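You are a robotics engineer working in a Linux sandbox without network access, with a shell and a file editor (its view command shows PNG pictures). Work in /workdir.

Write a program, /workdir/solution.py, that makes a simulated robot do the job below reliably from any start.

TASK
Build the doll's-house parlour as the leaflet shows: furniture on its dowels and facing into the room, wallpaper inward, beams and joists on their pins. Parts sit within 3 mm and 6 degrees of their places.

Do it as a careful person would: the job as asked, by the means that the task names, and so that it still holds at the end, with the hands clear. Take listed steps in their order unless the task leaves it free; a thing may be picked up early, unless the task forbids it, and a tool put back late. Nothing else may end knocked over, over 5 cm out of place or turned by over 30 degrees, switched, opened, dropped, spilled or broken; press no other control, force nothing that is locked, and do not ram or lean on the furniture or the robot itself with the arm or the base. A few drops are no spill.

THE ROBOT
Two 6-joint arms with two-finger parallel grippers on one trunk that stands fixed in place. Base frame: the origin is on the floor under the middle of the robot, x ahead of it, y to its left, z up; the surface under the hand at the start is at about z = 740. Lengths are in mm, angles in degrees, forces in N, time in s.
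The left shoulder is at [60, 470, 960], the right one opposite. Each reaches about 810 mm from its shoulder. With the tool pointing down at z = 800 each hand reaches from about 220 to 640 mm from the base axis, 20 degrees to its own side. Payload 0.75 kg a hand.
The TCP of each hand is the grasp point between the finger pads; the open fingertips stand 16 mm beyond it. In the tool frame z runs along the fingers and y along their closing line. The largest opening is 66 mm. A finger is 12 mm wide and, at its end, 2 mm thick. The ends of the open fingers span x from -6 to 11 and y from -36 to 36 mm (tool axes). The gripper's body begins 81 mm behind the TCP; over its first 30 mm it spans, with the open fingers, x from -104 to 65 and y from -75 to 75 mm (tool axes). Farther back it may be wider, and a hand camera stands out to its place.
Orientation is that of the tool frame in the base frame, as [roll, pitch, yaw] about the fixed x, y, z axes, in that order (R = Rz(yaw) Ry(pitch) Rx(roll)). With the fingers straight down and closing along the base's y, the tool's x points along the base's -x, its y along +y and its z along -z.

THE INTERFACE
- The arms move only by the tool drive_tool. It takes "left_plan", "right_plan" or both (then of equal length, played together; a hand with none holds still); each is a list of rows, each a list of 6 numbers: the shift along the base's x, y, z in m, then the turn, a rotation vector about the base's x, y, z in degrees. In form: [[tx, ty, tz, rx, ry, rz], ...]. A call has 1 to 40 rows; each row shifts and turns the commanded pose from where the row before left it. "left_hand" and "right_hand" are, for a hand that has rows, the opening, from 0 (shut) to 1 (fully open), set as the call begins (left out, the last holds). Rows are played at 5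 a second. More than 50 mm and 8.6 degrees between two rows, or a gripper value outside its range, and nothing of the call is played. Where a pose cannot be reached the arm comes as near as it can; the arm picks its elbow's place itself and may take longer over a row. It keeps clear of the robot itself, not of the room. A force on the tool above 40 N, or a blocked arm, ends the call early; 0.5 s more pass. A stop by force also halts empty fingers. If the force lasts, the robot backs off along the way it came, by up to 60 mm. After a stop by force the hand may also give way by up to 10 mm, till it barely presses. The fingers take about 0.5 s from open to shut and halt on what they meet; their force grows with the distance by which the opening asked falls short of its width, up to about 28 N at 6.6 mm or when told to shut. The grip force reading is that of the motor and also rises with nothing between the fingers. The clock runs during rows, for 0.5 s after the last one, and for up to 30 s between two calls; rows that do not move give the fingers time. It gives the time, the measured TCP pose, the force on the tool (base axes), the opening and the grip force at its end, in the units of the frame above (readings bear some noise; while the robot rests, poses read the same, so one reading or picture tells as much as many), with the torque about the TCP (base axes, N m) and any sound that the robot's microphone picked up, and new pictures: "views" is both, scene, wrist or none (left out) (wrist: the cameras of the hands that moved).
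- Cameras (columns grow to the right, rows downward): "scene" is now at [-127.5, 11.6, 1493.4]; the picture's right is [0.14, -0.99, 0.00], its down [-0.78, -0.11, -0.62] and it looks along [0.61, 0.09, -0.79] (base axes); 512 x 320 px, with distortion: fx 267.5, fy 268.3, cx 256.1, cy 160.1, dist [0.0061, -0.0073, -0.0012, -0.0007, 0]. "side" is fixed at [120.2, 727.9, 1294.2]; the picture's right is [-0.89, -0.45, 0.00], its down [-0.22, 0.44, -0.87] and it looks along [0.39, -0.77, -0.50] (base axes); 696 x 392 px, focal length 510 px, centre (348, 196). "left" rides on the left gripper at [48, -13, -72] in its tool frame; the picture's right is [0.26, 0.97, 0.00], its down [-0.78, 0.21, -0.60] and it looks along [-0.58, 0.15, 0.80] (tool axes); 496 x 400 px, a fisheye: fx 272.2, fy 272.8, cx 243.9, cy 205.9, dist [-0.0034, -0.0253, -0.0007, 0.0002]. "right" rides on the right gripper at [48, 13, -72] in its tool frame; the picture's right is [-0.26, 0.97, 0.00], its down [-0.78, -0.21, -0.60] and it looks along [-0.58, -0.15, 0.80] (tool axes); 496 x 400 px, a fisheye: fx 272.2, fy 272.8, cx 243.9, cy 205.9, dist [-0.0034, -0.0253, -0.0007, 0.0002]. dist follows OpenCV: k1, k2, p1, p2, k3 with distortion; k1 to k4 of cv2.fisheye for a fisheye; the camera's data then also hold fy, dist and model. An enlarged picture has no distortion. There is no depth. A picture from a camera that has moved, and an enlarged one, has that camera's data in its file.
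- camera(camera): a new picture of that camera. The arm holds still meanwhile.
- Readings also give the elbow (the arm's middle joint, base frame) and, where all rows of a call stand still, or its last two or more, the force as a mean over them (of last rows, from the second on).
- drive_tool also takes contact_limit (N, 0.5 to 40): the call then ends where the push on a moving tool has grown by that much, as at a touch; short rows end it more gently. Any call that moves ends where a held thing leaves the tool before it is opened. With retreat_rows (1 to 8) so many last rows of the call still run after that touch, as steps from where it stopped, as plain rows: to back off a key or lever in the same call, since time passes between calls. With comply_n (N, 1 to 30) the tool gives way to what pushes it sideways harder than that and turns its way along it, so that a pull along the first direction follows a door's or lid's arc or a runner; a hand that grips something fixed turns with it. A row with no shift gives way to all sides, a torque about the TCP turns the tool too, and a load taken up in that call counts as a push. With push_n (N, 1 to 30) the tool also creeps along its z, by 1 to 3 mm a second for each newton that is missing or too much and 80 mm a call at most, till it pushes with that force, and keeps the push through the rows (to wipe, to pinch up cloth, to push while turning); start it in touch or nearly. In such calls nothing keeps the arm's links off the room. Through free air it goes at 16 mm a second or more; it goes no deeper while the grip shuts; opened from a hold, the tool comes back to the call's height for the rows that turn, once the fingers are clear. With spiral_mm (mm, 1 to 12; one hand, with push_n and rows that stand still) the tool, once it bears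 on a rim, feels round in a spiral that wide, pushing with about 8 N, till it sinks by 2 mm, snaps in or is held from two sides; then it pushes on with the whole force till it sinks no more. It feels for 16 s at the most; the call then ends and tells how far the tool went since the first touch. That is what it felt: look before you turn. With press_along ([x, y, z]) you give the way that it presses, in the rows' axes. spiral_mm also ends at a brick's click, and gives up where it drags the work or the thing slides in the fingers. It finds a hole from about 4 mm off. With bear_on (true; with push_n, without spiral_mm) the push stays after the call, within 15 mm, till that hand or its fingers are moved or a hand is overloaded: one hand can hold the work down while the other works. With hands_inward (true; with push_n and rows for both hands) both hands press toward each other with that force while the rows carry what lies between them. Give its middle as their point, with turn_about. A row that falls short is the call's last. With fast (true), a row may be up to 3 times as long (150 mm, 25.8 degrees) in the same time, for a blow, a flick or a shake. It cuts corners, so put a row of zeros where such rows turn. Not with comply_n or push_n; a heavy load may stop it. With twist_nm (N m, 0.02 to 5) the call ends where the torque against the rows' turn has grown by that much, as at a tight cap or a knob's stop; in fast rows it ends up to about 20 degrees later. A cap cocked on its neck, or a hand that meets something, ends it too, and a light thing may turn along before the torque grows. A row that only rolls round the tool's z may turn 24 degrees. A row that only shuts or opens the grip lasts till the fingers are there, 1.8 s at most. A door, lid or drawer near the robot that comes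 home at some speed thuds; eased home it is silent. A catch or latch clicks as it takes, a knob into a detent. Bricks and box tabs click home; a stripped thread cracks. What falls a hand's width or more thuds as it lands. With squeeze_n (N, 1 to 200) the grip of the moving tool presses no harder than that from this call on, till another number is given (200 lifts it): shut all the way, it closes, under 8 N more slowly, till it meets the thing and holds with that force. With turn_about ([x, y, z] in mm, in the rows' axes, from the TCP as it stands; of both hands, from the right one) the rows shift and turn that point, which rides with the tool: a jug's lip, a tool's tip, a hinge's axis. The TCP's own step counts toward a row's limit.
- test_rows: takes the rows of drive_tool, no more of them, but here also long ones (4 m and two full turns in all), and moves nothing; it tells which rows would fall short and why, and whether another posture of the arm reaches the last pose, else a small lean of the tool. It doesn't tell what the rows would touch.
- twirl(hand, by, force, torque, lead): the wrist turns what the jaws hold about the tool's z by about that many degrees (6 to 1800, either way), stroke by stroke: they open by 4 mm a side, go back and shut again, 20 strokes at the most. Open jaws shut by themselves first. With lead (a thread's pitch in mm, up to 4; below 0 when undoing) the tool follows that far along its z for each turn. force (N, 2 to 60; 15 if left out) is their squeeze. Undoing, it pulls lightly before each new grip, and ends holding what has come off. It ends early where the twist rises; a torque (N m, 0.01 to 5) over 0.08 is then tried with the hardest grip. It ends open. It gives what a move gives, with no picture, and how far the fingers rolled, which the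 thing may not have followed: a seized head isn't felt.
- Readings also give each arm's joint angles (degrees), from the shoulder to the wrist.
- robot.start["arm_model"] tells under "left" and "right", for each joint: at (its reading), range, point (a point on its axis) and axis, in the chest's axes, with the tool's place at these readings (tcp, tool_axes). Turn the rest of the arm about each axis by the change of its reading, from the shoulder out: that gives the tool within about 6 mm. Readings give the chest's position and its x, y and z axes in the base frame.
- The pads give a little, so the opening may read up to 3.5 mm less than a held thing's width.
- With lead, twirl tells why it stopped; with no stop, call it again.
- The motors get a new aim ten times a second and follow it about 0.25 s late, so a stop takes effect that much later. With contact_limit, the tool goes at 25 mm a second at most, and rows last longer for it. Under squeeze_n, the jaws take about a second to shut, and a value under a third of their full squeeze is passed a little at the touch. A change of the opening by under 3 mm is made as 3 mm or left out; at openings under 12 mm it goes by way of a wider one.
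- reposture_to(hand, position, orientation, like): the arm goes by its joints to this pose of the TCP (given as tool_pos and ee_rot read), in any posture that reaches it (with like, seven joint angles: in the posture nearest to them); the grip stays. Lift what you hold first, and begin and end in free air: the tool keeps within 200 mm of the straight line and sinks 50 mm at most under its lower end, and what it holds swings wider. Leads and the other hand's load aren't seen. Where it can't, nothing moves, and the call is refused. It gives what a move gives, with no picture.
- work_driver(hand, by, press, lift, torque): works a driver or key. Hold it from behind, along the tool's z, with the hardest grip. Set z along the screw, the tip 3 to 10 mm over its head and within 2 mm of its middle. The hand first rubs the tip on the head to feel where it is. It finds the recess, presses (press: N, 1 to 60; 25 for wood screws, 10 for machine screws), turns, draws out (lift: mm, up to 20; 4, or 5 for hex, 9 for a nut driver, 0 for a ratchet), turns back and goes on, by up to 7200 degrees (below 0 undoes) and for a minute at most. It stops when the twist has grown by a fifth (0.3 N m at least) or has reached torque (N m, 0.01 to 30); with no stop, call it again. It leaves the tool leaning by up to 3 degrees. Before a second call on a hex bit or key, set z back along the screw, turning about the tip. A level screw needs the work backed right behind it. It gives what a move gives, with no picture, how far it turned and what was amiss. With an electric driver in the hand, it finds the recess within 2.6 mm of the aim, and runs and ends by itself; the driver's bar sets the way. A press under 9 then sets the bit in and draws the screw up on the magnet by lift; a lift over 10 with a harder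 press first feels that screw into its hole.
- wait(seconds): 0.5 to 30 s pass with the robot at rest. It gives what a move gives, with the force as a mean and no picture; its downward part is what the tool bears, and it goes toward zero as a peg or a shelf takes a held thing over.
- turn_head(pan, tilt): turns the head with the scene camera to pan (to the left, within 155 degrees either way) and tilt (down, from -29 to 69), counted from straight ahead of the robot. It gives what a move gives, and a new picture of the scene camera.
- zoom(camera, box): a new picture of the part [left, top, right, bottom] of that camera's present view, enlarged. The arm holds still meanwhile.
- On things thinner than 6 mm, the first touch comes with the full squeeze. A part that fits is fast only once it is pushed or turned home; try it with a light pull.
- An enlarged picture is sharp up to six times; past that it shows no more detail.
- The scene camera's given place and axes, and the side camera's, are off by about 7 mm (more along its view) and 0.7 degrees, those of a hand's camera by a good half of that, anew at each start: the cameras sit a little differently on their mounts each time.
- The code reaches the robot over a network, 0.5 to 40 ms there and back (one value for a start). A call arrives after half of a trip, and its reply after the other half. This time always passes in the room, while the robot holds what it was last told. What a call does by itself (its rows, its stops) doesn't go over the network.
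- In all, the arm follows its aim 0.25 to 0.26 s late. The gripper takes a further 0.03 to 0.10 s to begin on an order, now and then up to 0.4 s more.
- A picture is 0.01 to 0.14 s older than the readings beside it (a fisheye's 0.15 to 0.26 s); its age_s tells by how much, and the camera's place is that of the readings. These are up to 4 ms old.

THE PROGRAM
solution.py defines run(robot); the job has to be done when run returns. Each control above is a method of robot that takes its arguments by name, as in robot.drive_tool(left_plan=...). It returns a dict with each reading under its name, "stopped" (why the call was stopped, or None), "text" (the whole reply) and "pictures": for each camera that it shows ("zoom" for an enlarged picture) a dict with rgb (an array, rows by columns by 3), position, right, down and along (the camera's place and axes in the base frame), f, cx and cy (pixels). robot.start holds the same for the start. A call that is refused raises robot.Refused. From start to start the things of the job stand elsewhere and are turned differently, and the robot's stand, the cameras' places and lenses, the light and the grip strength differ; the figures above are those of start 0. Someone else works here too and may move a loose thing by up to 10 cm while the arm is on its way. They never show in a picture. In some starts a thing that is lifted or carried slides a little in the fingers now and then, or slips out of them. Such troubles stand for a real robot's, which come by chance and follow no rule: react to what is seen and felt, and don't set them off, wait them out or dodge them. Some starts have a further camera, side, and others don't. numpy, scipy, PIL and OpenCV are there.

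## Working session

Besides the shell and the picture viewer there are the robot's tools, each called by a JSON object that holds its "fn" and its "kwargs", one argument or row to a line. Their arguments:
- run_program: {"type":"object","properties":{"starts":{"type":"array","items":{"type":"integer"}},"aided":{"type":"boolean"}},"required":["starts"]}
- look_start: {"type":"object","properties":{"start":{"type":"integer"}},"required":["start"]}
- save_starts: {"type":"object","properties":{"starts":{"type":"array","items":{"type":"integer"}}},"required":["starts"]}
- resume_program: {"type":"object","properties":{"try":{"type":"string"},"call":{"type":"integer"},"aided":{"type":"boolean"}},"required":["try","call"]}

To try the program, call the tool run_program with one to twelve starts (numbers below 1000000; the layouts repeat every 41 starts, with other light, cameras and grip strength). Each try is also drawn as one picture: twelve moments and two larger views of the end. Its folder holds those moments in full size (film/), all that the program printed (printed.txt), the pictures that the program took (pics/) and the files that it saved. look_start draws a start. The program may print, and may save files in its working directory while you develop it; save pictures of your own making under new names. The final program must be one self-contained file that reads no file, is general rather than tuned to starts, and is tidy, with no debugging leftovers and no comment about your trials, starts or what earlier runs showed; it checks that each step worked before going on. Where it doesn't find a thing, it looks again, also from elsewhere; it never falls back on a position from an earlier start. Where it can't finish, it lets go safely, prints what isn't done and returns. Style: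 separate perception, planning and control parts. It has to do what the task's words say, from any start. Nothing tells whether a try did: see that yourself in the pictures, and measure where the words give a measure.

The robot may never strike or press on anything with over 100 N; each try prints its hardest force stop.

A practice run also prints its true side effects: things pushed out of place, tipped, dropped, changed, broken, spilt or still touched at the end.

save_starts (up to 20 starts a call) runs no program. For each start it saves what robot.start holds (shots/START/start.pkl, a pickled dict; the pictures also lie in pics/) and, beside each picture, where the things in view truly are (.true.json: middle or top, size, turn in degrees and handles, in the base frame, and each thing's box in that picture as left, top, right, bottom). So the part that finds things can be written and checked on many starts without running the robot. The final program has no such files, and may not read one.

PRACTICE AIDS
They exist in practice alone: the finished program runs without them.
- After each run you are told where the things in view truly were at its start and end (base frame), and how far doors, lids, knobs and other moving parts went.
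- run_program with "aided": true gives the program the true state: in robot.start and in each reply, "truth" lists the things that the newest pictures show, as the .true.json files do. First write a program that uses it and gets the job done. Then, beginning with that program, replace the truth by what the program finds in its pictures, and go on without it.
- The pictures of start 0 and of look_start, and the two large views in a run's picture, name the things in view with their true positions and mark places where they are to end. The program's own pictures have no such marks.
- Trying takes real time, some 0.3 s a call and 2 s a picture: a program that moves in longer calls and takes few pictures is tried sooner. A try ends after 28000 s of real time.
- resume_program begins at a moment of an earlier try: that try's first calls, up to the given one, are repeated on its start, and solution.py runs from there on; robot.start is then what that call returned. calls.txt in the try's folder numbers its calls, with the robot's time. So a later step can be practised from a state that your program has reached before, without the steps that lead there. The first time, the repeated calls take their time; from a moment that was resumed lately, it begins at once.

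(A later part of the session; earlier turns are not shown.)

```bash
cd /workdir; cat src/44_job.py src/46_build.py
```

```text
# ======================================================================================
# Control: handling one part
# ======================================================================================

class Handler:
    """Picks a part up, passes it from hand to hand and sets it, checking each stage by sight."""

    def __init__(self, world, planner, eyes, finder, mover):
        self.world, self.planner, self.eyes, self.finder, self.mover = world, planner, eyes, finder, mover

    def _lose(self, part):
        self.world.forget(part)
        return Trouble(f"the {part.name} is not where it was")

    def _head_view(self, part):
        return self.eyes.from_head(apply(part.pose, part.shape.points))

    def _in_fingers(self, hand, slide, pivot, firm=1.3):
        """Covariance of a part's pose between the pads, which it may have slid along."""
        tool = self.world.tool(hand)
        axes = np.kron(np.eye(2), tool[:3, :3])
        return repivot(axes @ spread_of((slide, 0.5 * firm, slide), (firm, 1.5 * slide, firm)) @ axes.T, apply(tool, PAD), pivot)

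    def holds(self, part):
        return part.holder.opening > max(part.hold.width - 6, 0.8)

    def watch(self, part, slide, reply=None, helped=False, extra=()):
        """Measure how a part lies in the fingers, maybe with the help of the other hand's camera. Returns the views."""
        hand = part.holder
        views = [self.eyes.from_hand(hand, reply), self._head_view(part), *extra]
        if helped:
            views.append(self.eyes.from_hand(self.world.other(hand)))
        tool = self.world.tool(hand)
        rivals = [motion(np.r_[back * tool[:3, 2] - drop * Z, angle * tool[:3, 1]], apply(tool, PAD)) @ part.pose
                  for angle in (0, -8, 8, -17, 17, -28, 28) for back, drop in ((0, 0), (6, 0), (0, 5), (0, 10))][1:]
        score = self.finder.locate(part, views, self._in_fingers(hand, slide, part.middle), rivals if slide > 1 else [])
        if not self.holds(part) or score < 0:
            raise Trouble(f"the {part.name} does not show in the {hand.name} hand")
        return views

    def _check_approach(self, part, view):
        """Make sure that a part and its neighbours are still where they were, before the fingers go among them."""
        near = [p for p in self.world.loose() if np.linalg.norm(p.middle - part.middle) < 130 + p.shape.radius]
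        gone = self.finder.gone(near, [view, self.eyes.from_head(np.vstack([apply(p.pose, p.shape.points) for p in near]))])
        for moved_part in gone:
            self.world.forget(moved_part)
        if gone:
            raise Trouble(f"the {gone[0].name} has been moved")

    def _close_on(self, part, hold):
        """Bring the open fingers round a part, by sight, and shut them."""
        hand, mover, grasp, planned = hold.hand, self.mover, hold.grasp @ skewing(hold.skew), part.pose
        reply = mover.travel(hand, part.pose @ grasp @ pose(-STAND_OFF * Z), hold.opening, look=True,
                             check=None if part.holder else lambda view: self._check_approach(part, view))
        views = [self.eyes.from_hand(hand, reply)]
        if part.holder:
            doubt = spread_of(2.5, 2.5)
            self.watch(part, 2, extra=views)
        else:
            doubt = part.doubt
            if self.finder.locate(part, views + [self._head_view(part)], doubt, flips=True) < 0.3:
                raise self._lose(part)
        if np.linalg.norm(gap(planned @ grasp, part.pose @ grasp) * (1, 1, 1, 0.7, 0.7, 0.7)) > 11:
            raise Trouble(f"the {part.name} lies otherwise than was thought")
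        for back, share in ((14, 0.3), (0, 0.15), (0, 0.15), (0, 0.15)):
            goal = part.pose @ grasp @ pose(-back * Z)
            if (np.abs((inverse(goal) @ self.world.tool(hand))[:3, 3]) < (1.8, 1.3, 1.8)).all():
                break
            self.eyes.measure(part, [self.eyes.from_hand(hand, mover.glide(hand, goal, look=True))], doubt * share)
        if np.linalg.norm(gap(part.pose @ grasp, self.world.tool(hand))[:3]) < 5:
            mover.open_to(hand, 0)
            mover.open_to(hand, 0)
            if max(hold.width - 5, 0.8) < hand.opening < hold.width + 4.5 + 0.3 * abs(hold.skew):
                return
        self.planner.failures[hand].append(part.pose @ hold.grasp)
        mover.open_to(hand, hold.opening)
        mover.glide(hand, self.world.tool(hand) @ pose(-STAND_OFF * Z))
        raise Trouble(f"the fingers missed the {part.name}")

    def _take(self, part, hold):
        """Shut the fingers on a part, and reckon that the pads square and centre it."""
        self._close_on(part, hold)
        grip = inverse(self.world.tool(hold.hand)) @ part.pose
        square = motion(np.r_[0, 0, 0, np.degrees(np.cross(grip[:3, :3] @ hold.grasp[:3, 1], Y))], PAD) @ grip
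        part.holder, part.hold, part.grip = hold.hand, hold, shifted(square, -apply(square, apply(hold.grasp, PAD))[1] * Y)
        self.world.refresh()

    def pick(self, part, hold):
        self._take(part, hold)
        tool = self.world.tool(hold.hand)
        reply = self.mover.glide(hold.hand, shifted(tool, 14 * Z), shifted(tool, LIFT * Z) @ pose(-4 * Z), step=4, free=False, look=True)
        self.watch(part, 2, reply)

    def pass_over(self, part, hold, meeting):
        giver, opening, mover = part.holder, part.hold.opening - 4, self.mover
        mover.travel(giver, meeting @ inverse(part.grip))
        self._take(part, hold)
        mover.open_to(giver, opening)
        mover.glide(giver, self.world.tool(giver) @ pose(-45 * Z), step=7)
        self.watch(part, 1.5, helped=True)

    def _hover(self, part, place):
        """Bring a held part over its place, and see how it lies in the fingers. Returns its Landing and the views."""
        for _ in range(3):
            landing = self.planner.landing(part, place)
            if landing is None:
                break
            hover = landing.at(place.entry + HOVER + 8)
            views = self.watch(part, 2.5, self.mover.travel(part.holder, hover @ inverse(part.grip), look=True))
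            if difference(part.name, part.pose, hover) < 5:
                return landing, views
        raise Trouble(f"the {part.name} has shifted in the fingers")

    def _let_go(self, part, rest):
        """Open the fingers and draw them back. Returns what the hand then sees."""
        hand = part.holder
        self.mover.relax(hand)
        self.mover.open_to(hand, max(part.hold.width, hand.opening) + 7)
        part.holder, part.pose, tool = None, rest, self.world.tool(hand)
        return self.eyes.from_hand(hand, self.mover.glide(
            hand, shifted(tool, Z) @ pose(-14 * Z), shifted(tool, 4 * Z) @ pose(-36 * Z), look=True))

    def put_down(self, part, place):
        landing, _ = self._hover(part, place)
        self.mover.carry(part, landing.at(-3), step=4, free=False)
        if self.finder.locate(part, [self._let_go(part, landing.seat), self._head_view(part)], STANDING) < 0.3:
            raise self._lose(part)

    def lay_aside(self, part):
        """Lower a held part, turned as it is, onto a free spot of the mat."""
        rest = self.planner.free_spot(part)
        if rest is not None:
            self.mover.travel(part.holder, shifted(rest, 15 * Z) @ inverse(part.grip))
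            self.mover.carry(part, shifted(rest, -2 * Z), step=4, free=False)
            self._let_go(part, rest)

    def _post_watcher(self, part, place, landing, views):
        """Send the free hand to where its camera best shows a held part's foot over its place."""
        watcher = self.world.other(part.holder)
        tools = [landing.at(height) @ inverse(part.grip) @ pose(-back * Z)
                 for height, back in ((landing.early, 0), (landing.early, 30), (place.entry, 0))]
        vantages = self.planner.vantages(watcher, apply(landing.at(place.entry + 12), (0, 0, part.shape.low[2])), tools)
        if vantages:
            self.mover.travel(watcher, self.eyes.best_vantage(watcher, vantages, part, views), FULL_OPENING)

    def _engage(self, part, place, landing):
        """Centre a part just over what takes it, and feel it in. Returns whether it has sunk."""
        mover, entry = self.mover, place.entry

        def sunk():
            return part.pose[2, 3] < landing.seat[2, 3] + entry - 2.5

        self.watch(part, 0.8, mover.carry(part, landing.at(entry + HOVER), look=True), helped=True)
        for _ in range(3):
            hover = landing.at(entry + HOVER - 1)
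            if np.linalg.norm(gap(hover, part.pose)[:2]) < 0.8:
                break
            mover.carry(part, hover)
        mover.carry(part, landing.at(entry - 6), step=3, free=False)
        for radii in ((0.8, 3), (3, 5.5)):
            if not sunk():
                mover.circle(part, landing.at(entry - 6), radii)
        return sunk()

    def _lower(self, part, place, landing):
        """Lower an engaged part to where it is let go. Returns whether it is seen to be there."""
        if landing.lean:
            part.grip = inverse(skewing(landing.skew)) @ part.grip
            self.mover.carry(part, shifted(landing.seat, (place.entry - 12) * Z), step=3, free=False)
        goal = shifted(landing.seat, landing.early * Z)
        for press in (3 * (not landing.early), 9):
            self.watch(part, 1, self.mover.carry(part, shifted(goal, -press * Z), free=False, look=True), helped=True)
            miss = gap(goal, part.pose)
            if miss[2] < (4 if landing.early else 2) and difference(part.name, shifted(goal, miss[2] * Z), part.pose) < 6:
                for _ in range(2):
                    if np.linalg.norm(gap(goal, part.pose)[:2]) > 1.5:
                        self.mover.carry(part, shifted(goal, miss[2] * Z), free=False)
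                return True
        return False

    def fit(self, part, place):
        landing, views = self._hover(part, place)
        self._post_watcher(part, place, landing, views)
        self.watch(part, 2, helped=True)
        for _ in range(6):
            if self._engage(part, place, landing) and self._lower(part, place, landing):
                break
            self.mover.carry(part, shifted(part.pose, (landing.seat[2, 3] + place.entry + HOVER - part.pose[2, 3]) * Z), free=False)
        else:
            raise Trouble(f"the {part.name} does not go in")
        watcher = self.world.other(part.holder)
        views = [self._let_go(part, landing.seat), self.eyes.from_hand(watcher), self._head_view(part)]
        hung = [shifted(landing.seat, rise * Z) for rise in np.arange(6, landing.early + 7, 6)]
        if self.finder.locate(part, views, spread_of((1, 1, 2), 1.5), hung, flips=True) < 0.2:
            raise self._lose(part)
        if not place.takes(part):
            raise Trouble(f"the {part.name} does not sit right")

    def bring(self, part, place, plan):
        for _ in range(9):
            if not part.holder:
                self.pick(part, plan.holds[0])
            elif len(plan.holds) > 1:
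                self.pass_over(part, plan.holds[1], plan.meetings[0])
            elif plan.place is not place:
                self.put_down(part, plan.place)
            else:
                return self.fit(part, place)
            plan = self.planner.plan(part, place)
            if plan is None:
                break
        raise Trouble(f"no way to bring the {part.name} to its place")


# ======================================================================================
# Control: the job as a whole
# ======================================================================================

def looking(side, x, y, z, heading, tilt):
    """A tool pose in the kit frame, given as for the left hand, that points down and somewhat inward."""
    return pose((x, y * side, z), turn(-heading * side * Z) @ turn(-tilt * Y) @ np.diag([-1.0, 1, -1]))


class Builder:
    """Follows the leaflet step by step, and recovers from what goes wrong."""

    ATTEMPTS = 7
    LOOKOUTS = [(-75, 75, 230, 30, 25), (-130, 250, 230, 0, 15), (-130, 450, 200, 0, 15), (-30, 300, 250, 0, 35),
                (-170, 60, 200, 60, 5), (20, 150, 260, 60, 35)]

    def __init__(self, world, eyes):
        self.world, self.eyes = world, eyes
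        self.planner, self.finder = Planner(world), Finder(world, eyes)
        self.mover = Mover(world, self.planner, eyes)
        self.handler = Handler(world, self.planner, eyes, self.finder, self.mover)

    def _warm_up(self, hand):
        """Let a hand see its own fingers and the floor from two sides, to learn its errors."""
        replies = [self.mover.travel(hand, looking(hand.side, -75, 75, 200, 30, 25), FULL_OPENING, look=True)]
        replies += [self.mover.open_to(hand, opening, look=True) for opening in (40, 18)]
        self.eyes.calibrate(hand, replies)
        self.eyes.from_hand(hand, replies[-1])
        self.eyes.from_hand(hand, self.mover.travel(hand, looking(hand.side, -100, 130, 210, 70, 35), 50, look=True))
        self.mover.rest(hand)

    def prepare(self):
        self.finder.check_slots()
        self.finder.find_missing(self.finder.overview())
        for hand in self.world.hands:
            self._warm_up(hand)
        if self.finder.missing():
            self._seek_by_hand()

    def _seek_by_hand(self):
        for hand in self.world.hands:
            for lookout in self.LOOKOUTS:
                if self.finder.missing() and not self.world.load(hand):
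                    with contextlib.suppress(Trouble):
                        reply = self.mover.travel(hand, looking(hand.side, *lookout), FULL_OPENING, look=True)
                        self.finder.find_missing([self.eyes.from_hand(hand, reply)])
            if not self.world.load(hand):
                self.mover.rest(hand)

    def _seek(self):
        """Look for the parts that are missing: with the head, the arms out of its way, and then with the hands."""
        for hand in self.world.hands:
            if not self.world.load(hand):
                self.mover.rest(hand)
        self.finder.find_missing(self.finder.overview())
        if self.finder.missing():
            self._seek_by_hand()

    def _take_stock(self, parts):
        """Forget those of some parts that the head sees gone. Returns whether there were any."""
        gone = []
        for band in (-1, 0, 1):
            group = [part for part in parts if np.clip(round(part.middle[1] / 280), -1, 1) == band]
            if group:
                gone += self.finder.gone(group, [self.eyes.from_head(np.vstack([apply(p.pose, p.shape.points) for p in group]))])
        for part in gone:
            self.world.forget(part)
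        return bool(gone)

    def _recover(self):
        """After a trouble: see what the hands still hold, free them, and find what has gone astray."""
        for hand in self.world.hands:
            load = self.world.load(hand)
            if load and not self.handler.holds(load):
                self.world.forget(load)
                load = None
            if not load and not self.mover.resting(hand):
                self.mover.open_to(hand, min(hand.opening + 10, FULL_OPENING))
                self.mover.rest(hand)
        self._take_stock([part for part in self.world.parts if not part.holder])
        if self.finder.missing():
            self._seek()

    def _choose(self, place, step):
        """The best (part, plan) for a place, with an eye to a twin place that is still to be filled."""
        parts = ([part for part in self.world.parts if part.holder and part.name == place.kind]
                 or [part for part in self.world.loose() if part.name == place.kind])
        twins = [other for other in step if other is not place and other.kind == place.kind and not other.part]
        options = []
        for part in parts:
            plan = self.planner.plan(part, place)
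            if plan:
                onward = self.planner.plan(parts[part is parts[0]], twins[0]) if len(parts) == 2 == len(twins) + 1 else plan
                options.append((plan.cost + (onward.cost if onward else 40), part, plan))
        if not options:
            raise Trouble(f"no way to bring a {place.kind} to its place" if parts else f"no {place.kind} was found")
        return min(options, key=lambda option: option[0])[1:]

    def _fill(self, place, step):
        trouble = None
        for _ in range(self.ATTEMPTS):
            try:
                if trouble:
                    self._recover()
                elif self._take_stock(self.world.loose()):
                    self._seek()
                part, plan = self._choose(place, step)
                return self.handler.bring(part, place, plan)
            except Trouble as error:
                trouble = error
                print(f"Trying again: {trouble}")
        raise trouble

    def build(self, steps):
        for _ in range(2 * sum(map(len, steps))):
            open_places = [(place, step) for step in steps for place in step if not place.part]
            if not open_places:
                return
            self._fill(*open_places[0])

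    def withdraw(self):
        """Set down whatever is still held, and take the hands clear."""
        for hand in self.world.hands:
            with contextlib.suppress(Trouble):
                if self.world.load(hand):
                    self.handler.lay_aside(self.world.load(hand))
            with contextlib.suppress(Trouble):
                self.mover.rest(hand)


def set_up(robot):
    """Move the arms out of the head's view, and find the kit."""
    link = Link(robot)
    hands = [Hand(link, name) for name in SIDES]
    link.listeners += [hand.read for hand in hands]
    for hand in hands:
        hand.swing_to(backward(hand.side, rest_pose(hand.side)))
    for pan, tilt in ((0, 46), (0, 54), (-20, 46), (20, 46), (0, 36)):
        view = View(link.call("turn_head", pan=pan, tilt=tilt)["pictures"]["scene"])
        kit = find_kit(view)
        if kit is not None:
            world = World(kit, hands)
            link.listeners.append(world.refresh)
            return Builder(world, Eyes(link, world, view))
    raise Trouble("the kit was not found")


def run(robot):
    steps, builder = leaflet_steps(), None
    try:
        builder = set_up(robot)
        builder.prepare()
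        builder.build(steps)
    except Trouble as trouble:
        print(f"Stopped: {trouble}")
    if builder:
        builder.withdraw()
    undone = [place.kind for step in steps for place in step if not place.part]
    print("Not in place: " + ", ".join(undone) if undone else "The parlour is built.")
```

```bash
cd /workdir; cat dev/spy.py dev/state.py dev/x6.py dev/lg.sh dev/res.sh dev/lib.py dev/ed.py dev/mont.py; ls dev
```

```text
# ---------------- development aids ----------------
import pickle,time,os,traceback
np.set_printoptions(precision=2,suppress=True,linewidth=190)
OVERLAYS=os.path.exists('/workdir/dev/overlays')
_log=open('log.txt','w');_S={'n':0,'t':0,'calls':0};os.makedirs('ov',exist_ok=True)
def log(*a): print(*a,file=_log,flush=True)
KINDS={'fireplace':'fireplace','dresser':'dresser','clock':'clock','armchair':'armchair','table':'table','post':'post','long wall':'long wall','door':'door wall','window':'window wall','beam':'beam','joist':'joist'}
def _draw(view,outs):
    im=(255*(view.rgb[...,::-1].clip(0,255)/255)**.6).astype(np.uint8);im=cv2.resize(im,None,fx=1.5,fy=1.5,interpolation=cv2.INTER_CUBIC)
    for o in outs:
        if not len(o): continue
        o.search(4);pl,su=o.match(np.zeros(len(o)),0.8)
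        for q,s in zip(o.pixels,su): cv2.circle(im,tuple(np.rint(((q+.5)*1.5-.5)*4).astype(int)),3,(0,255,0) if s>0.5 else (0,0,255),-1,cv2.LINE_AA,2)
    return im
def _safe(f,*a,**k):
    try: return f(*a,**k)
    except Exception: log('SPYERR',traceback.format_exc()[-300:])
def _wrap(cls,name,after=None,before=None):
    f=getattr(cls,name)
    def g(*a,**k):
        st=_safe(before,*a,**k) if before else None
        r=f(*a,**k)
        if after: _safe(after,r,st,*a,**k)
        return r
    setattr(cls,name,g)
def _call(r,st,s,control,**k):
    _S['t']=r.get('time',_S['t']);_S['calls']+=1;_S['last']=r
    x=[l for l in r['text'].split('\n') if not any(l.startswith(p) for p in('time','left_','right_','left joints','right joints','chest','head pan'))]
    if control=='drive_tool' and any('pic' not in l for l in x): log('   TEXT',[l for l in x if 'pic' not in l])
_wrap(Link,'call',_call)
def _fh(r,st,s,h,*a,**k):
    d=gap(st,s.world.tool(h));sd=np.sqrt(np.diag(r.doubt))
    if np.abs(d[:3]).max()>1.2 or sd[:3].max()>.45: log('    look',h.name[0],d,'sd',sd)
_wrap(Eyes,'from_hand',_fh,lambda s,h,*a,**k:s.world.tool(h))
def _ms(f,st,s,part,views,doubt=None):
    _S['n']+=1;n=_S['n']
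    log('   measure#%d'%n,part.name,'d',gap(st,part.pose),f and ('sh %.2f'%f.share,np.round(f.counts).astype(int).tolist()),f and np.sqrt(np.diag(f.covariance)),'at',part.pose[:3,3],'lean %.1f yaw %.1f'%(lean_of(part.pose),yaw_of(part.pose)))
    if not OVERLAYS: return
    ims=[_draw(v,[s._outline(v,part)]) for v in views];H=max(i.shape[0] for i in ims)
    cv2.imwrite('ov/%03d.jpg'%n,np.hstack([np.pad(i,((0,H-i.shape[0]),(0,0),(0,0))) for i in ims]),[1,88])
_wrap(Eyes,'measure',_ms,lambda s,part,*a,**k:part.pose)
_wrap(Mover,'travel',lambda r,st,s,h,T,*a,**k:log('  travel',h.name[0],'err',gap(T,s.world.tool(h)),'q',h.q.round(),'t %.0f c%d'%(_S['t'],_S['calls'])))
_wrap(Mover,'glide',lambda r,st,s,h,*T,**k:log('  glide',h.name[0],'by',gap(st,T[-1])[:3].round(1),'err',gap(T[-1],s.world.tool(h)),'F',h.force,'op',h.opening),lambda s,h,*a,**k:s.world.tool(h))
_wrap(Handler,'_close_on',lambda r,st,s,p,h:log(' closed',h.hand.name,round(h.width,1),h.hand.opening,'c%d'%_S['calls']))
def gdesc(h,P=np.eye(4)):
    T=P@h.grasp;z=T[:3,2];return '%s w%.0f at%s tilt%.0f az%.0f'%(h.hand.name[0],h.width,apply(h.grasp,PAD).round().astype(int),np.degrees(np.arccos(-z[2])),np.degrees(np.arctan2(z[1],z[0])))+(' skew%d'%h.skew if h.skew else '')
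_wrap(Planner,'plan',lambda r,st,s,p,pl:log(' plan',p.name,r and '%.1f %s %s'%(r.cost,[gdesc(h,p.pose if k==0 else pl.pose) for k,h in enumerate(r.holds)],'' if r.place is pl else 'PARK %s'%r.place.pose[:3,3]),'%.1fs'%(time.time()-st)),lambda *a:time.time())
_wrap(Handler,'fit',lambda r,st,s,p,pl:log(' FITTED',p.name,(p.pose[:3,3]-pl.pose[:3,3]),'lean %.1f'%lean_of(p.pose),'t %.0f c%d'%(_S['t'],_S['calls'])),lambda s,p,pl:(dump(),log(' fit',p.name,pl.pose[:3,3],'c%d'%_S['calls'])))
_wrap(Handler,'_engage',lambda r,st,s,p,pl,L:log(' ENGAGE',p.name,r,gap(L.seat,p.pose),'e%d s%d l%d'%(L.early,L.skew,L.lean),'c%d'%_S['calls']))
_wrap(Handler,'_lower',lambda r,st,s,p,pl,L:log(' LOWER',p.name,r,gap(L.seat,p.pose),'c%d'%_S['calls']))
_wrap(Mover,'circle',lambda r,st,s,p,at,rad:log('  CIRCLE',rad,'from',st,'to',gap(at,p.pose)[:3]),lambda s,p,at,rad:gap(at,p.pose)[:3])
_wrap(Finder,'locate',lambda r,st,s,p,views,*a,**k:log('  locate',p.name,'held' if p.holder else 'free','%.2f'%r,len(views),'d',gap(st,p.pose)),lambda s,p,*a,**k:p.pose)
_wrap(Finder,'score',lambda r,st,s,p,v,*a:r<0.15 and log('  score',p.name,p.middle.round(),'wrist' if v.fisheye else 'head','%.2f'%r))
_wrap(Finder,'search',lambda r,st,s,k,v:log(' SEARCH',k,r and (r.middle.round(1),'lean %.0f yaw %.0f'%(lean_of(r.pose),yaw_of(r.pose))),'c%d'%_S['calls']))
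_wrap(Builder,'_fill',None,lambda s,pl,step:(dump(),log('PART',pl.kind,'c%d'%_S['calls'],'cpu %.0f wall %.0f'%(time.process_time(),time.time()-_T0))))
_wrap(Builder,'_recover',None,lambda s:(dump(),log('RECOVER','c%d'%_S['calls'])))
_T0=time.time();_print=print
def print(*a,**k):
    _print(*a,**k)
    if 'file' not in k: _print('PRINT',*a,file=_log,flush=True)
def truth_parts(truth):
    w=min((t for t in truth if 'post' in t['name']),key=lambda t:t['centre'][1]);O=np.array([w['centre'][0]+145,w['centre'][1]-194,750.]);out=[]
    for t in truth:
        k=next(v for n,v in KINDS.items() if n in t['name']);R=turn(t['yaw']*Z)
        out.append(Part(k,pose(np.array(t['centre'])-O-R@SHAPES[k].middle,R),STANDING+spread_of(0,(0,2*('wall' in k),0))))
    return out

def dump():
    os.makedirs('st',exist_ok=True);pickle.dump(pack(_S['B'],_S['steps']),open('st/%d.pkl'%_S['calls'],'wb'))
def resumed(link,steps):
    if 'arm_model' in link.robot.start and link.robot.start.get('time',1)==0: return None
    run_,call=open('/workdir/dev/resume.txt').read().split();_S['calls']=int(call)
    return unpack(pickle.load(open('/workdir/runs/%s/st/%s.pkl'%(run_,call),'rb')),link,steps)
_ot=Mover.open_to
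def _ot2(hand,opening,*a,**k):
    r=_ot(hand,opening,*a,**k);log('  open',hand.name[0],round(opening,1),'->',hand.opening,'grip',r[hand.name+'_gripper_force'],'F',hand.force);return r
Mover.open_to=staticmethod(_ot2)
def _w(r,st,s,p,slide,*a,**k):
    d=gap(pose(apply(st,apply(inverse(st),PAD)),st[:3,:3]),pose(apply(p.grip,apply(inverse(st),PAD)),p.grip[:3,:3]))
    if np.linalg.norm(d[:3])>2.5 or np.linalg.norm(d[3:])>4: log('  SLIDE',p.name,'tool axes',d,'down',s.world.tool(p.holder)[2,:3]*-1,'c%d'%_S['calls'])
_wrap(Handler,'watch',_w,lambda s,p,*a,**k:p.grip)

# ---------------- dump and restore of the program's state ----------------
def pack(B,steps):
    w=B.world;places=[p for s in steps for p in s];vd=lambda v:{k:x for k,x in v.__dict__.items() if k not in('masks',)}
    return dict(reck=w.reckoning.__dict__,hands=[{k:x for k,x in h.__dict__.items() if k!='link'} for h in w.hands],
      parts=[{**{k:x for k,x in p.__dict__.items() if k not in('shape','holder','place','hold')},'hold':p.hold and {**p.hold.__dict__,'hand':None},'holder':p.holder and p.holder.name,'place':places.index(p.place) if p.place else None} for p in w.parts],
      head=vd(B.eyes.head_view),mounts=[B.eyes.mounts.get(h) for h in w.hands],lenses=[vd(B.eyes.lenses[h]) if h in B.eyes.lenses else None for h in w.hands])
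def unpack(d,link,steps):
    def mk(cls,x): o=cls.__new__(cls);o.__dict__.update(x);return o
    hands=[mk(Hand,{**h,'link':link}) for h in d['hands']];w=World(d['reck']['first_kit'],hands);w.reckoning.__dict__.update(d['reck'])
    places=[p for s in steps for p in s]
    for x in d['parts']:
        p=Part(x['name'],x['pose'],x['doubt']);p.__dict__.update(x);p.holder=next((h for h in hands if h.name==x['holder']),None)
        p.hold=x['hold'] and mk(Hold,{**x['hold'],'hand':p.holder})
        p.place=None if x['place'] is None else places[x['place']]
        if p.place: p.place.part=p
        w.parts.append(p)
    e=Eyes(link,w,mk(View,{**d['head'],'masks':[]}))
    for h,m,l in zip(hands,d['mounts'],d['lenses']):
        if l: e.mounts[h],e.lenses[h]=m,mk(View,{**l,'masks':[]})
    if link: link.listeners+=[h.read for h in hands]+[w.refresh]
    return Builder(w,e)

def run(robot):
    steps=_S['steps']=leaflet_steps();B=None
    try:
        B=_S['B']=resumed(Link(robot),steps)
        if B is None: B=_S['B']=set_up(robot);B.prepare()
        B.build(steps)
    except Trouble as t: print('Stopped:',t)
    except Exception: log(traceback.format_exc());print('CRASH',traceback.format_exc()[-150:])
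    if B: dump();B.withdraw()
    print([p.kind for s in steps for p in s if not p.part],'c%d cpu %.0f wall %.0f'%(_S['calls'],time.process_time(),time.time()-_T0))
#!/bin/sh
# lg.sh RUN START
cd /workdir; cat runs/$1_start$2/log.txt | cut -c1-190 | grep -v "^  File\|^    ~\|^    r=f" | sed 's/np.float64//g; s/  */ /g; s/\[ /[/g; s/ \]/]/g'
#!/bin/sh
# res.sh RUN START CALL
cd /workdir; echo "$1_start$2 $3" > dev/resume.txt; ./build.sh dev/spy.py dev/state.py dev/x6.py
import sys,glob,pickle,time,os,json
sys.path.insert(0,'/workdir/dev')
for _f in sorted(glob.glob('/workdir/src/*.py')): exec(compile(open(_f).read(),_f,'exec'))
from mont import mont
from truth import things
np.set_printoptions(precision=2,suppress=True,linewidth=170)
def origin(s):
    w=[t for t in things(s) if 'post' in t['name']]
    return pose((w[0]['centre'][0]+145,w[0]['centre'][1]-194,750))
def start(s): return pickle.load(open(f'/workdir/shots/{s}/start.pkl','rb'))
def draw(view,outs,scale=2):
    im=cv2.resize(view.rgb[...,::-1].clip(0,255).astype(np.uint8),None,fx=scale,fy=scale,interpolation=cv2.INTER_CUBIC)
    for o in outs:
        if not len(o): continue
        o.search(4);pl,su=o.match(np.zeros(len(o)),0.8)
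        for q,s in zip(o.pixels,su):
            cv2.circle(im,tuple(np.rint(((q+.5)*scale-.5)*4).astype(int)),3,(0,255,0) if s>0.5 else (0,0,255),-1,cv2.LINE_AA,2)
    return im
gam=lambda im:(255*(im/255.)**0.6).astype(np.uint8)
KINDS={'fireplace':'fireplace','dresser':'dresser','clock':'clock','armchair':'armchair','table':'table','post':'post','long wall':'long wall','door':'door wall','window':'window wall','beam':'beam','joist':'joist'}
def pointing(az,tilt,roll=0): return turn(az*Z)@turn(-tilt*Y)@np.diag([-1.,1,-1])@turn(roll*Z)
class FakeHand:
    def __init__(s,n):
        s.name,s.side,s.opening=n,SIDES[n],66;s.q=backward(s.side,pose((330,480*s.side,1040),pointing(0,0)))
def fake_world(s):
    K=origin(s);w=World(K,[FakeHand(n) for n in SIDES])
    for t in things(s):
        k=next(v for n,v in KINDS.items() if n in t['name']);R=turn(t['yaw']*Z)
        w.parts.append(Part(k,pose(np.array(t['centre'])-K[:3,3]-R@SHAPES[k].middle,R),spread_of(2,2)))
    return w
def gdesc(h,P=np.eye(4)):
    T=P@h.grasp;z=T[:3,2];return '%s w%.0f at%s tilt%.0f az%.0f'%(h.hand.name[0],h.width,apply(h.grasp,PAD).round().astype(int),np.degrees(np.arccos(-z[2])),np.degrees(np.arctan2(z[1],z[0])))
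exec(open('/workdir/dev/state.py').read())
def load(run,call=None):
    run=glob.glob('/workdir/runs/%03d_*'%run)[0];call=call or max(int(f[:-4]) for f in os.listdir(run+'/st'));steps=leaflet_steps()
    return unpack(pickle.load(open('%s/st/%d.pkl'%(run,call),'rb')),None,steps),steps
import re
def sub(f,a,b,n=1):
    f='/workdir/'+f;s=open(f).read(); assert a in s,(f,a); assert n==0 or s.count(a)==1,(f,a,s.count(a)); open(f,'w').write(s.replace(a,b))
def between(f,a,b,new):
    """replace from the start of a up to (not including) b"""
    f='/workdir/'+f;s=open(f).read();i=s.index(a);j=s.index(b,i+1) if b else len(s);open(f,'w').write(s[:i]+new+s[j:])
import sys,cv2,numpy as np
def mont(files,out,cols=3,scale=1.0,labels=None):
    ims=[cv2.imread(f) if isinstance(f,str) else f for f in files]
    if scale!=1: ims=[cv2.resize(i,None,fx=scale,fy=scale,interpolation=cv2.INTER_AREA if scale<1 else cv2.INTER_CUBIC) for i in ims]
    h=max(i.shape[0] for i in ims);w=max(i.shape[1] for i in ims)
    rows=(len(ims)+cols-1)//cols
    M=np.zeros((rows*h,cols*w,3),np.uint8)
    for k,i in enumerate(ims):
        r,c=divmod(k,cols);M[r*h:r*h+i.shape[0],c*w:c*w+i.shape[1]]=i
        lab=labels[k] if labels else (files[k].split('/')[-1] if isinstance(files[k],str) else '')
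        cv2.putText(M,str(lab),(c*w+3,r*h+14),cv2.FONT_HERSHEY_SIMPLEX,0.45,(0,255,255),1)
    cv2.imwrite(out,M)
if __name__=='__main__':
    mont(sys.argv[4:],sys.argv[1],int(sys.argv[2]),float(sys.argv[3]))
P.json
a1.py
a2.py
a3.py
a4.py
a5.py
a6.py
b1.py
b2.py
b3.py
b4.py
b5.py
ba.pkl
ba.py
base.py
body.pkl
c1.py
c2.py
d1.py
e2.py
e3.py
e4.py
e5.py
e6.py
e7.py
ed.py
f1.py
f2.py
f3.py
f4.py
lf.py
lf2.py
lg.sh
lib.py
mont.py
overlays
p1.py
plot.py
pm.py
r1.py
res.sh
resume.txt
s0.py
s1.py
s2.py
s3.py
s4.py
s5.py
s6.py
s7.py
s8.py
spy.py
state.py
sv.py
t.py
t2.py
t3.py
truth.py
util.py
worlds
x1.py
x2.py
x3.py
x4.py
x5.py
x6.py
```

```bash
cd /workdir; dev/lg.sh 026 7 | cut -c1-220 | awk '/PART long wall/{p=1} p' | head -150
```

```text
PART long wall c477 cpu 205 wall 1221
 plan long wall 30.9 ['l w4 at[-83 0 97] tilt50 az-93 skew-19', 'r w4 at[83 0 97] tilt70 az90'] 4.7s
 look l [0.59 0.74 1.46 -0.26 0.08 0.01] sd [0.38 0.44 0.51 0.08 0.1 0.09]
 score door wall [-48. 272. 53.] wrist 0.05
 travel l err [1.11 5. 2.92 0.16 -0.22 0.14] q [-2. 60. 41. 50. 69. -103.] t 829 c482
 look l [-0.43 -0.44 -1.35 -0.14 0.16 -0.1] sd [0.34 0.44 0.42 0.07 0.1 0.07]
 measure#263 long wall d [0.03 1.03 0.07 0.55 0.56 0.86] ('sh 0.76', [296, 306]) [0.24 0.24 0.24 0.13 0.14 0.13] at [94.3 272.46 -0.33] lean 3.1 yaw -89.7
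 locate long wall free 2.68 2 d [0.03 1.03 0.07 0.55 0.56 0.86]
 glide l by [4.8 -19.2 -12.9] err [0.49 -1.01 -1.65 0.12 0.06 -0.03] F [0.5 0.1 0.1] op 17.6
 measure#264 long wall d [-0.44 0.72 -0.25 0.58 0.39 -0.47] ('sh 0.73', [315]) [0.28 0.8 0.3 0.18 0.17 0.15] at [93.86 273.19 -0.58] lean 3.6 yaw -90.2
 glide l by [3.5 -9.9 -6.5] err [-1.91 -0.49 -2.95 0.03 0.36 -0.] F [7.5 0.4 0.2] op 17.6
 measure#265 long wall d [0.09 -0.2 -0.1 0.06 0.12 0.09] ('sh 0.78', [347]) [0.25 0.64 0.23 0.17 0.17 0.15] at [93.95 272.99 -0.68] lean 3.7 yaw -90.1
 glide l by [1.8 0.4 1.9] err [-2.85 0.35 -4. 0.2 0.54 -0.18] F [0.4 0.5 -1.] op 17.6
 measure#266 long wall d [0.03 -0.08 -0.15 0.04 0.11 -0.13] ('sh 0.76', [349]) [0.25 0.65 0.22 0.17 0.17 0.15] at [93.98 272.91 -0.83] lean 3.8 yaw -90.3
 glide l by [3.3 -0.5 4.7] err [-0.1 0.06 4.95 0.03 -0.24 0.05] F [0.1 0.3 0.1] op 17.6
 measure#267 long wall d [-0.45 0.62 -0.06 -0.11 -0.06 0.51] ('sh 0.79', [340]) [0.24 0.63 0.23 0.17 0.17 0.14] at [93.53 273.53 -0.89] lean 3.7 yaw -89.7
 open l 18.0 -> 17.6 grip 0.1 F [1.4 -0.4 0.1]
 glide l by [-9.7 24.3 21.7] err [0.74 -2.49 2.22 -0.02 -0.42 -0.27] F [4.7 0. -0.4] op 17.6
PRINT Trying again: the fingers missed the long wall
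RECOVER c489
 open l 27.6 -> 27.6 grip 0.1 F [0.1 0.6 -0.4]
 open r 34.2 -> 34.2 grip 0.1 F [-1.2 -0.1 0.3]
 plan long wall 31.2 ['l w4 at[-83 0 97] tilt49 az-93 skew19', 'r w4 at[79 0 97] tilt80 az90'] 3.8s
 look l [0.58 1.28 -2.11 0.18 0.05 0.17] sd [0.5 0.48 0.44 0.09 0.1 0.07]
 travel l err [1.18 -1.97 1.34 -0.11 -0.22 -0.08] q [-2. 60. 42. 49. 68. 78.] t 867 c499
 look l [-0.05 -0.2 -1.21 -0.09 0.22 -0.04] sd [0.42 0.43 0.51 0.08 0.11 0.07]
 measure#268 long wall d [1.22 -1.41 1.06 -0.8 -0.94 -0.27] ('sh 0.81', [298, 317]) [0.22 0.24 0.29 0.15 0.14 0.12] at [94.75 272.12 0.17] lean 2.7 yaw -90.0
 locate long wall free 2.84 2 d [1.22 -1.41 1.06 -0.8 -0.94 -0.27]
 glide l by [4.6 -12. -13.2] err [-0.34 1.75 1.56 0.26 -0.39 0.01] F [-1.8 0.1 -1.4] op 17.6
 look l [-0.17 -0.42 0.2 -0.08 -0.06 -0.16] sd [0.4 0.38 0.47 0.08 0.11 0.07]
 measure#269 long wall d [-0.33 0.3 -0.15 -0.12 0.34 -0.01] ('sh 0.83', [308]) [0.23 0.56 0.36 0.21 0.17 0.14] at [94.41 272.42 0.02] lean 3.1 yaw -90.0
 glide l by [4.9 -11. -10.8] err [0.43 1.19 -4.13 0.21 0.3 0.09] F [5.6 0.1 -0.7] op 17.6
 look l [-0.1 0.07 1.99 0. -0.15 -0.27] sd [0.38 0.36 0.45 0.09 0.11 0.07]
 measure#270 long wall d [0.14 0.02 -0.1 -0.22 -0.19 -0.] ('sh 0.77', [241]) [0.22 0.51 0.26 0.21 0.17 0.14] at [94.55 272.44 -0.08] lean 2.9 yaw -90.0
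 glide l by [-0.5 -0.9 1.7] err [0.64 -0.69 -0.21 -0.28 0.1 -0.21] F [-3.1 0.7 0.2] op 17.6
 look l [-0.21 0.18 -2.08 -0.03 0.29 0.17] sd [0.37 0.34 0.42 0.08 0.11 0.07]
 measure#271 long wall d [0.1 -0.11 -0.08 0.07 -0.06 -0.14] ('sh 0.80', [256]) [0.21 0.53 0.26 0.22 0.17 0.14] at [94.66 272.33 -0.16] lean 2.8 yaw -90.2
 open l 0 -> 8.2 grip 20.5 F [-8.7 1. 0.5]
 open l 0 -> 8.2 grip 20.0 F [-7.6 1.2 1.]
 closed left 4.0 8.2 c505
 glide l by [-1.1 2.9 30.5] err [-6.64 -5.51 -13.37 0.51 1.38 -1.3] F [5.2 -1. -2.] op 6.2
 look l [-0.46 -0.05 -0.64 0.02 0.1 -0.05] sd [0.37 0.45 0.48 0.08 0.1 0.07]
 measure#272 long wall d [1.22 18.43 -13.7 12.55 1.33 2.] ('sh 0.43', [50, 240]) [0.25 0.26 0.34 0.17 0.2 0.15] at [120.31 292.82 2.92] lean 15.1 yaw -75.5
 measure#273 long wall d [-8.94 3.21 -2.83 2.63 6.13 1.14] ('sh 0.54', [38, 287]) [0.33 0.26 0.36 0.18 0.22 0.15] at [109.83 287.38 -0.52] lean 11.9 yaw -76.5
 measure#274 long wall d [0. 0. 0. 0. 0. 0.] None None at [117.29 288.57 -3.88] lean 10.5 yaw -76.7
 measure#275 long wall d [0. 0. 0. 0. 0. 0.] None None at [119.09 274.39 6.62] lean 7.0 yaw -77.7
 locate long wall held 0.98 2 d [-9.26 12.99 -17.14 10.41 7.91 1.77]
 SLIDE long wall tool axes [3.33 -1.28 6.51 -3.29 -12.01 -4.36] down [-0.76 0.13 0.63] c507
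 plan long wall 21.7 ['l w4 at[-90 -1 97] tilt51 az-71 skew19', 'r w4 at[79 0 97] tilt80 az90'] 2.3s
 travel l err [-0.49 -2.84 -2.05 0.12 0.14 -0.13] q [41. 53. 81. 107. 56. 90.] t 889 c508
 travel r err [-0.27 -2.42 0.51 0.15 0.2 0.09] q [6. 56. 65. 68. 100. -68.] t 894 c509
 look l [-2.08 -0.57 0.58 0.06 -0.17 -0.43] sd [0.34 0.31 0.34 0.07 0.14 0.06]
 measure#276 long wall d [18.11 -3.35 2.34 -3.23 -4.15 7.83] ('sh 0.60', [152, 285, 158]) [0.21 0.36 0.19 0.11 0.12 0.1] at [-207.53 -135.67 54.49] lean 53.3 yaw -63.9
 measure#277 long wall d [4.74 3.91 -2.8 1.39 -2.49 1.61] ('sh 0.52', [59, 284, 137]) [0.22 0.36 0.22 0.12 0.14 0.11] at [-207.54 -135.83 54.56] lean 54.1 yaw -64.1
 measure#278 long wall d [9.53 -2.48 -1.44 1.24 -1.77 1.7] ('sh 0.52', [102, 244, 136]) [0.21 0.36 0.2 0.11 0.14 0.1] at [-202.99 -148.09 59.76] lean 54.8 yaw -63.9
 measure#279 long wall d [21.81 -7.31 7.78 -3.85 -3.03 7.65] ('sh 0.52', [103, 247, 134]) [0.22 0.38 0.21 0.11 0.13 0.1] at [-204.05 -145.51 58.77] lean 54.6 yaw -63.9
 locate long wall held 1.97 3 d [18.11 -3.35 2.34 -3.23 -4.15 7.83]
 SLIDE long wall tool axes [-2.88 -1.05 -3.13 3.09 8.51 2.68] down [-0.63 -0.75 0.19] c511
PRINT Trying again: the long wall lies otherwise than was thought
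RECOVER c511
 open r 28.2 -> 28.2 grip 0.1 F [-2.5 0.4 -0.7]
 plan long wall 21.5 ['l w4 at[-86 -2 97] tilt79 az-92 skew19', 'r w4 at[79 0 97] tilt80 az90'] 2.4s
 travel l err [0.91 2.12 -0.17 -0.17 0.11 0.02] q [29. 43. 78. 72. 69. 88.] t 910 c517
 travel r err [-1.03 -1.23 -1.19 -0.17 0.08 0.07] q [17. 31. 95. 81. 70. -93.] t 915 c518
 look r [-0.03 -0.22 -0.52 -0.02 -0.01 -0.03] sd [0.37 0.62 0.54 0.07 0.11 0.08]
 look l [-1.01 0.08 -0.11 0.08 0.06 -0.07] sd [0.43 0.4 0.46 0.08 0.13 0.07]
 measure#280 long wall d [0.6 1.03 -0.46 0.12 -2.04 0.05] ('sh 0.76', [157, 325, 213]) [0.19 0.33 0.26 0.12 0.11 0.1] at [-194.37 -16.42 83.03] lean 27.4 yaw -89.3
 locate long wall held 2.72 3 d [0.6 1.03 -0.46 0.12 -2.04 0.05]
 SLIDE long wall tool axes [-0.21 2.41 -0.74 1.01 -0.22 1.76] down [-0.81 -0.43 0.39] c520
 glide r by [-4.9 20.9 -3.1] err [-1.23 -0.78 -2.78 -0.16 0.37 0.08] F [-0.1 0.4 -1.3] op 18.2
 look r [0.08 0.03 0.09 0.05 0.02 -0.04] sd [0.36 0.6 0.52 0.07 0.11 0.08]
 measure#281 long wall d [-0.72 -2.57 -0.74 -1.23 -0.6 0.28] ('sh 0.62', [250]) [0.32 1.04 0.58 0.33 0.18 0.17] at [-194.98 -19.12 82.72] lean 27.2 yaw -89.1
 glide r by [-1.5 13.8 -0.1] err [-0.42 0.54 1.22 0.08 0.01 0.04] F [-0.8 0. -0.2] op 18.2
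 look r [0.28 -0.07 -0.4 -0.03 -0.02 -0.07] sd [0.35 0.57 0.52 0.08 0.11 0.08]
 measure#282 long wall d [-0.79 0.85 0.12 1.19 1.08 -0.51] ('sh 0.60', [265]) [0.29 0.77 0.47 0.22 0.17 0.16] at [-195.6 -18.37 82.95] lean 27.7 yaw -89.4
 glide r by [0.8 -2.3 -2.8] err [2.7 -1.16 0.82 0.16 -0.43 -0.45] F [1.3 -0.6 0.] op 18.2
 look r [-0.62 0.17 -0.01 -0. -0.02 0.14] sd [0.35 0.56 0.5 0.07 0.11 0.07]
 measure#283 long wall d [-0.05 0.49 0.66 -0.42 0.6 -0.32] ('sh 0.61', [253]) [0.29 0.77 0.47 0.24 0.18 0.17] at [-195.75 -17.99 83.93] lean 28.4 yaw -89.7
 glide r by [-1.5 1.9 0.2] err [-1.62 2.83 2.9 0.38 -0.34 0.26] F [-1.9 -0.4 0.1] op 18.2
 look r [0.25 0.07 -0.29 -0.02 -0.02 -0.05] sd [0.34 0.54 0.5 0.07 0.11 0.07]
 measure#284 long wall d [0.13 -0.11 -0.85 0.52 -0.44 0.2] ('sh 0.62', [271]) [0.29 0.76 0.46 0.22 0.17 0.16] at [-195.62 -18.11 83.18] lean 27.9 yaw -89.5
 open r 18.0 -> 18.2 grip 0.1 F [-1.9 0.1 0.4]
 glide r by [2.9 -32.1 10.8] err [-0.18 0.24 1.69 0.19 -0.12 0.01] F [-1.7 0. 0.2] op 18.2
PRINT Trying again: the fingers missed the long wall
RECOVER c526
 open r 28.2 -> 28.2 grip 0.0 F [-1.2 -0.3 0.8]
 score armchair [-14. -42. 40.] head 0.12
 score window wall [26. 272. 54.] head 0.00
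 plan long wall 21.5 ['l w4 at[-86 -1 98] tilt67 az-106 skew19', 'r w4 at[79 0 97] tilt80 az90'] 2.2s
 travel l err [1.99 0.12 0.7 0.25 -0.1 0.55] q [24. 25. 112. 95. 48. 32.] t 941 c532
 travel r err [-1.17 1.11 1.74 -0.06 0.18 0.15] q [28. 36. 84. 82. 60. -123.] t 946 c533
 look r [0.21 -0.13 -0. 0.03 0.04 -0.02] sd [0.5 0.61 0.53 0.08 0.12 0.09]
 look l [-1.22 0.09 -0.53 0.16 -0.11 -0.2] sd [0.44 0.41 0.46 0.06 0.09 0.06]
 measure#285 long wall d [-0.33 0.23 -0.17 -0.19 -0.38 -0.22] ('sh 0.58', [152, 200, 211]) [0.23 0.3 0.35 0.16 0.1 0.09] at [-127.43 70.13 73.61] lean 15.6 yaw -84.5
 locate long wall held 2.25 3 d [-0.33 0.23 -0.17 -0.19 -0.38 -0.22]
 glide r by [-3.7 18.1 -9.3] err [1.82 -0.14 -0.44 0.12 -0.07 0.07] F [-0.3 1.2 -0.2] op 18.2
 look r [0.03 -0.19 -0.12 -0. -0.01 0.05] sd [0.48 0.58 0.5 0.08 0.11 0.09]
 measure#286 long wall d [1.05 2.07 -2.83 1.27 -0.04 0.57] ('sh 0.70', [279]) [0.37 1.03 0.55 0.33 0.17 0.18] at [-126.37 72.19 70.89] lean 14.9 yaw -83.9
 glide r by [-1. 12.9 -8.6] err [-0.43 -0.69 -1.03 -0.03 -0.16 0.2] F [-1.3 0. -1.2] op 18.2
 look r [0.23 0.01 0.04 0.04 0.05 -0.03] sd [0.47 0.56 0.49 0.08 0.11 0.09]
 measure#287 long wall d [0.45 1.49 -0.78 0.35 -0.1 0.35] ('sh 0.67', [288]) [0.35 0.8 0.46 0.27 0.17 0.18] at [-125.98 73.53 70.23] lean 14.8 yaw -83.7
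 open r 0 -> 3.1 grip 19.8 F [1.8 1.3 0.5]
 open r 0 -> 3.1 grip 20.1 F [0.8 1.5 0.]
 closed right 4.0 3.1 c539
 open l 14.0 -> 14.0 grip 0.1 F [-2.2 0.7 0.6]
 glide l by [-8.7 39.9 18.9] err [-0.92 1.17 0.81 -0.32 -0.06 -0.09] F [0. 0.3 -1.] op 14.0
 look r [-0.08 0.1 -0.22 0.02 0.03 0.04] sd [0.46 0.53 0.47 0.08 0.11 0.09]
 look l [-0.18 -0.23 -0.31 0.05 -0.05 -0.06] sd [0.46 0.42 0.5 0.07 0.1 0.04]
 measure#288 long wall d [-0.18 -3.58 2.6 -1.39 -0.35 -0.07] ('sh 0.60', [279, 213, 140]) [0.21 0.27 0.29 0.14 0.1 0.09] at [-126.09 70.08 72.83] lean 15.8 yaw -84.1
 locate long wall held 2.42 3 d [-0.18 -3.58 2.6 -1.39 -0.35 -0.07]
 SLIDE long wall tool axes [-3.7 0.21 -2.17 -0.15 1.41 -0.22] down [0.92 0.2 0.33] c544
 plan long wall 19.2 ['r w4 at[79 0 94] tilt71 az94'] 3.0s
 fit long wall [65. 0. 18.] c544
 look r [0. 0. 0. 0. 0. 0.] sd [0.75 0.87 1.06 0.15 0.18 0.16]
 travel r err [-0.75 2.29 -0.29 0.11 0. 0.14] q [16. 59. 41. 85. 69. -120.] t 967 c546
 look r [0.03 0.02 0.16 0.02 0.01 -0.01] sd [0.65 0.83 0.96 0.11 0.17 0.13]
 measure#289 long wall d [-1.04 1.2 2.29 -0.17 -0.01 0.21] ('sh 0.59', [334, 194]) [0.49 0.5 0.47 0.14 0.13 0.15] at [57.35 3.82 142.2] lean 23.0 yaw -89.7
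 locate long wall held 2.18 2 d [-1.04 1.2 2.29 -0.17 -0.01 0.21]
 SLIDE long wall tool axes [-2.78 -0.26 0.91 -0.25 0.07 -0.05] down [0.91 0.39 0.14] c547
 travel r err [-0.89 2.63 -2.48 -0.16 -0.3 0.04] q [16. 59. 42. 85. 69. -121.] t 969 c548
 look r [0.07 0.14 0.91 0.13 0.03 -0.02] sd [0.62 0.83 0.91 0.1 0.17 0.12]
 measure#290 long wall d [0.61 -0.32 -1.71 0.11 -0.1 0.17] ('sh 0.60', [319, 215]) [0.48 0.49 0.46 0.15 0.13 0.15] at [59.51 2.41 136.7] lean 23.4 yaw -89.8
 locate long wall held 2.13 2 d [0.61 -0.32 -1.71 0.11 -0.1 0.17]
 travel l err [1.05 -2.33 -0.41 0.16 -0.16 0.15] q [54. 52. 47. -55. 45. 10.] t 978 c550
 look r [0.06 -0.1 -0.45 -0.06 -0.01 -0.01] sd [0.6 0.82 0.88 0.09 0.16 0.12]
 look l [-0.21 0.18 0.44 -0. -0.02 0.04] sd [0.45 0.51 0.56 0.12 0.09 0.13]
 measure#291 long wall d [0.14 -0.5 1.26 -0.63 0.2 -0.73] ('sh 0.56', [299, 90, 242]) [0.43 0.44 0.37 0.12 0.15 0.13] at [59.74 1.24 137.32] lean 23.1 yaw -90.6
 locate long wall held 2.45 3 d [0.14 -0.5 1.26 -0.63 0.2 -0.73]
 SLIDE long wall tool axes [-2.42 -0.35 0.56 0.39 0.87 0.25] down [0.91 0.39 0.14] c553
 glide r by [3.8 -2.5 -5.6] err [0.76 0.18 -0.25 0.04 -0.15 -0.21] F [-1.1 0.3 -0.7] op 3.1
 look r [0.03 -0.06 -0.3 -0.03 0. -0.] sd [0.6 0.83 0.88 0.09 0.17 0.12]
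 look l [-0.08 -0. 0.16 -0. -0. 0.03] sd [0.43 0.5 0.54 0.11 0.09 0.13]
 measure#292 long wall d [0.02 -0.04 0.4 0.06 0.01 0.1] ('sh 0.57', [300, 81, 237]) [0.42 0.38 0.34 0.11 0.15 0.13] at [63.81 -0.04 132.44] lean 23.1 yaw -90.1
 locate long wall held 2.30 3 d [0.02 -0.04 0.4 0.06 0.01 0.1]
 glide r by [-0.6 0.1 -0.7] err [0.59 -0.17 0.78 0.08 -0.04 -0.12] F [-4.8 -0.6 -0.5] op 3.1
 glide r by [-0.6 0.2 -0.8] err [0.04 0.1 2.75 0.18 -0.42 0.19] F [-7. -1.6 0.2] op 3.1
 glide r by [3.9 -0.1 -12.] err [0.6 0.22 1. 0.29 -0.04 0.05] F [6. 2.2 1.6] op 3.2
 ENGAGE long wall True [2.34 0.69 105.82 0.29 -23.04 -0.01] e40 s19 l23 c559
 glide r by [32.3 0.1 0.3] err [-4.82 6.54 2.73 0.47 0.15 0.78] F [-2.9 -0.6 -0.1] op 4.2
 glide r by [4.8 -6.5 -60.7] err [1.25 0.91 0.62 0.16 -0.41 -0.14] F [3.6 1.7 -1.5] op 3.1
 look r [0. 0. 0. 0. 0. 0.] sd [0.75 0.88 1.03 0.15 0.17 0.16]
 look l [-0.06 0.07 -0.02 0.01 -0. 0.02] sd [0.41 0.48 0.53 0.11 0.09 0.12]
 measure#293 long wall d [2.46 3.09 4.77 2.76 -1.5 -0.81] ('sh 0.36', [56, 87, 146]) [0.52 0.36 0.39 0.14 0.24 0.18] at [69.61 4.25 63.65] lean 3.5 yaw -90.9
 locate long wall held 0.67 3 d [2.46 3.09 4.77 2.76 -1.5 -0.81]
 glide r by [-0.1 0.3 -10.1] err [1.09 2.16 7.41 0.86 -0.39 -0.04] F [0.7 1.5 3.5] op 3.1
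 look r [0.71 -0.37 0.06 -0. -0.01 -0.13] sd [0.6 0.82 0.76 0.08 0.16 0.11]
 look l [-0.11 0.06 0.09 0.01 0. 0.03] sd [0.4 0.48 0.52 0.11 0.09 0.11]
 measure#294 long wall d [2.03 1.63 1.54 1.99 -1.46 -0.49] ('sh 0.36', [51, 52, 174]) [0.44 0.38 0.34 0.14 0.25 0.17] at [69.76 4.81 59.3] lean 3.4 yaw -90.6
 locate long wall held 0.63 3 d [2.03 1.63 1.54 1.99 -1.46 -0.49]
 LOWER long wall False [4.76 4.81 41.3 2.84 -1.86 -0.66] c566
```

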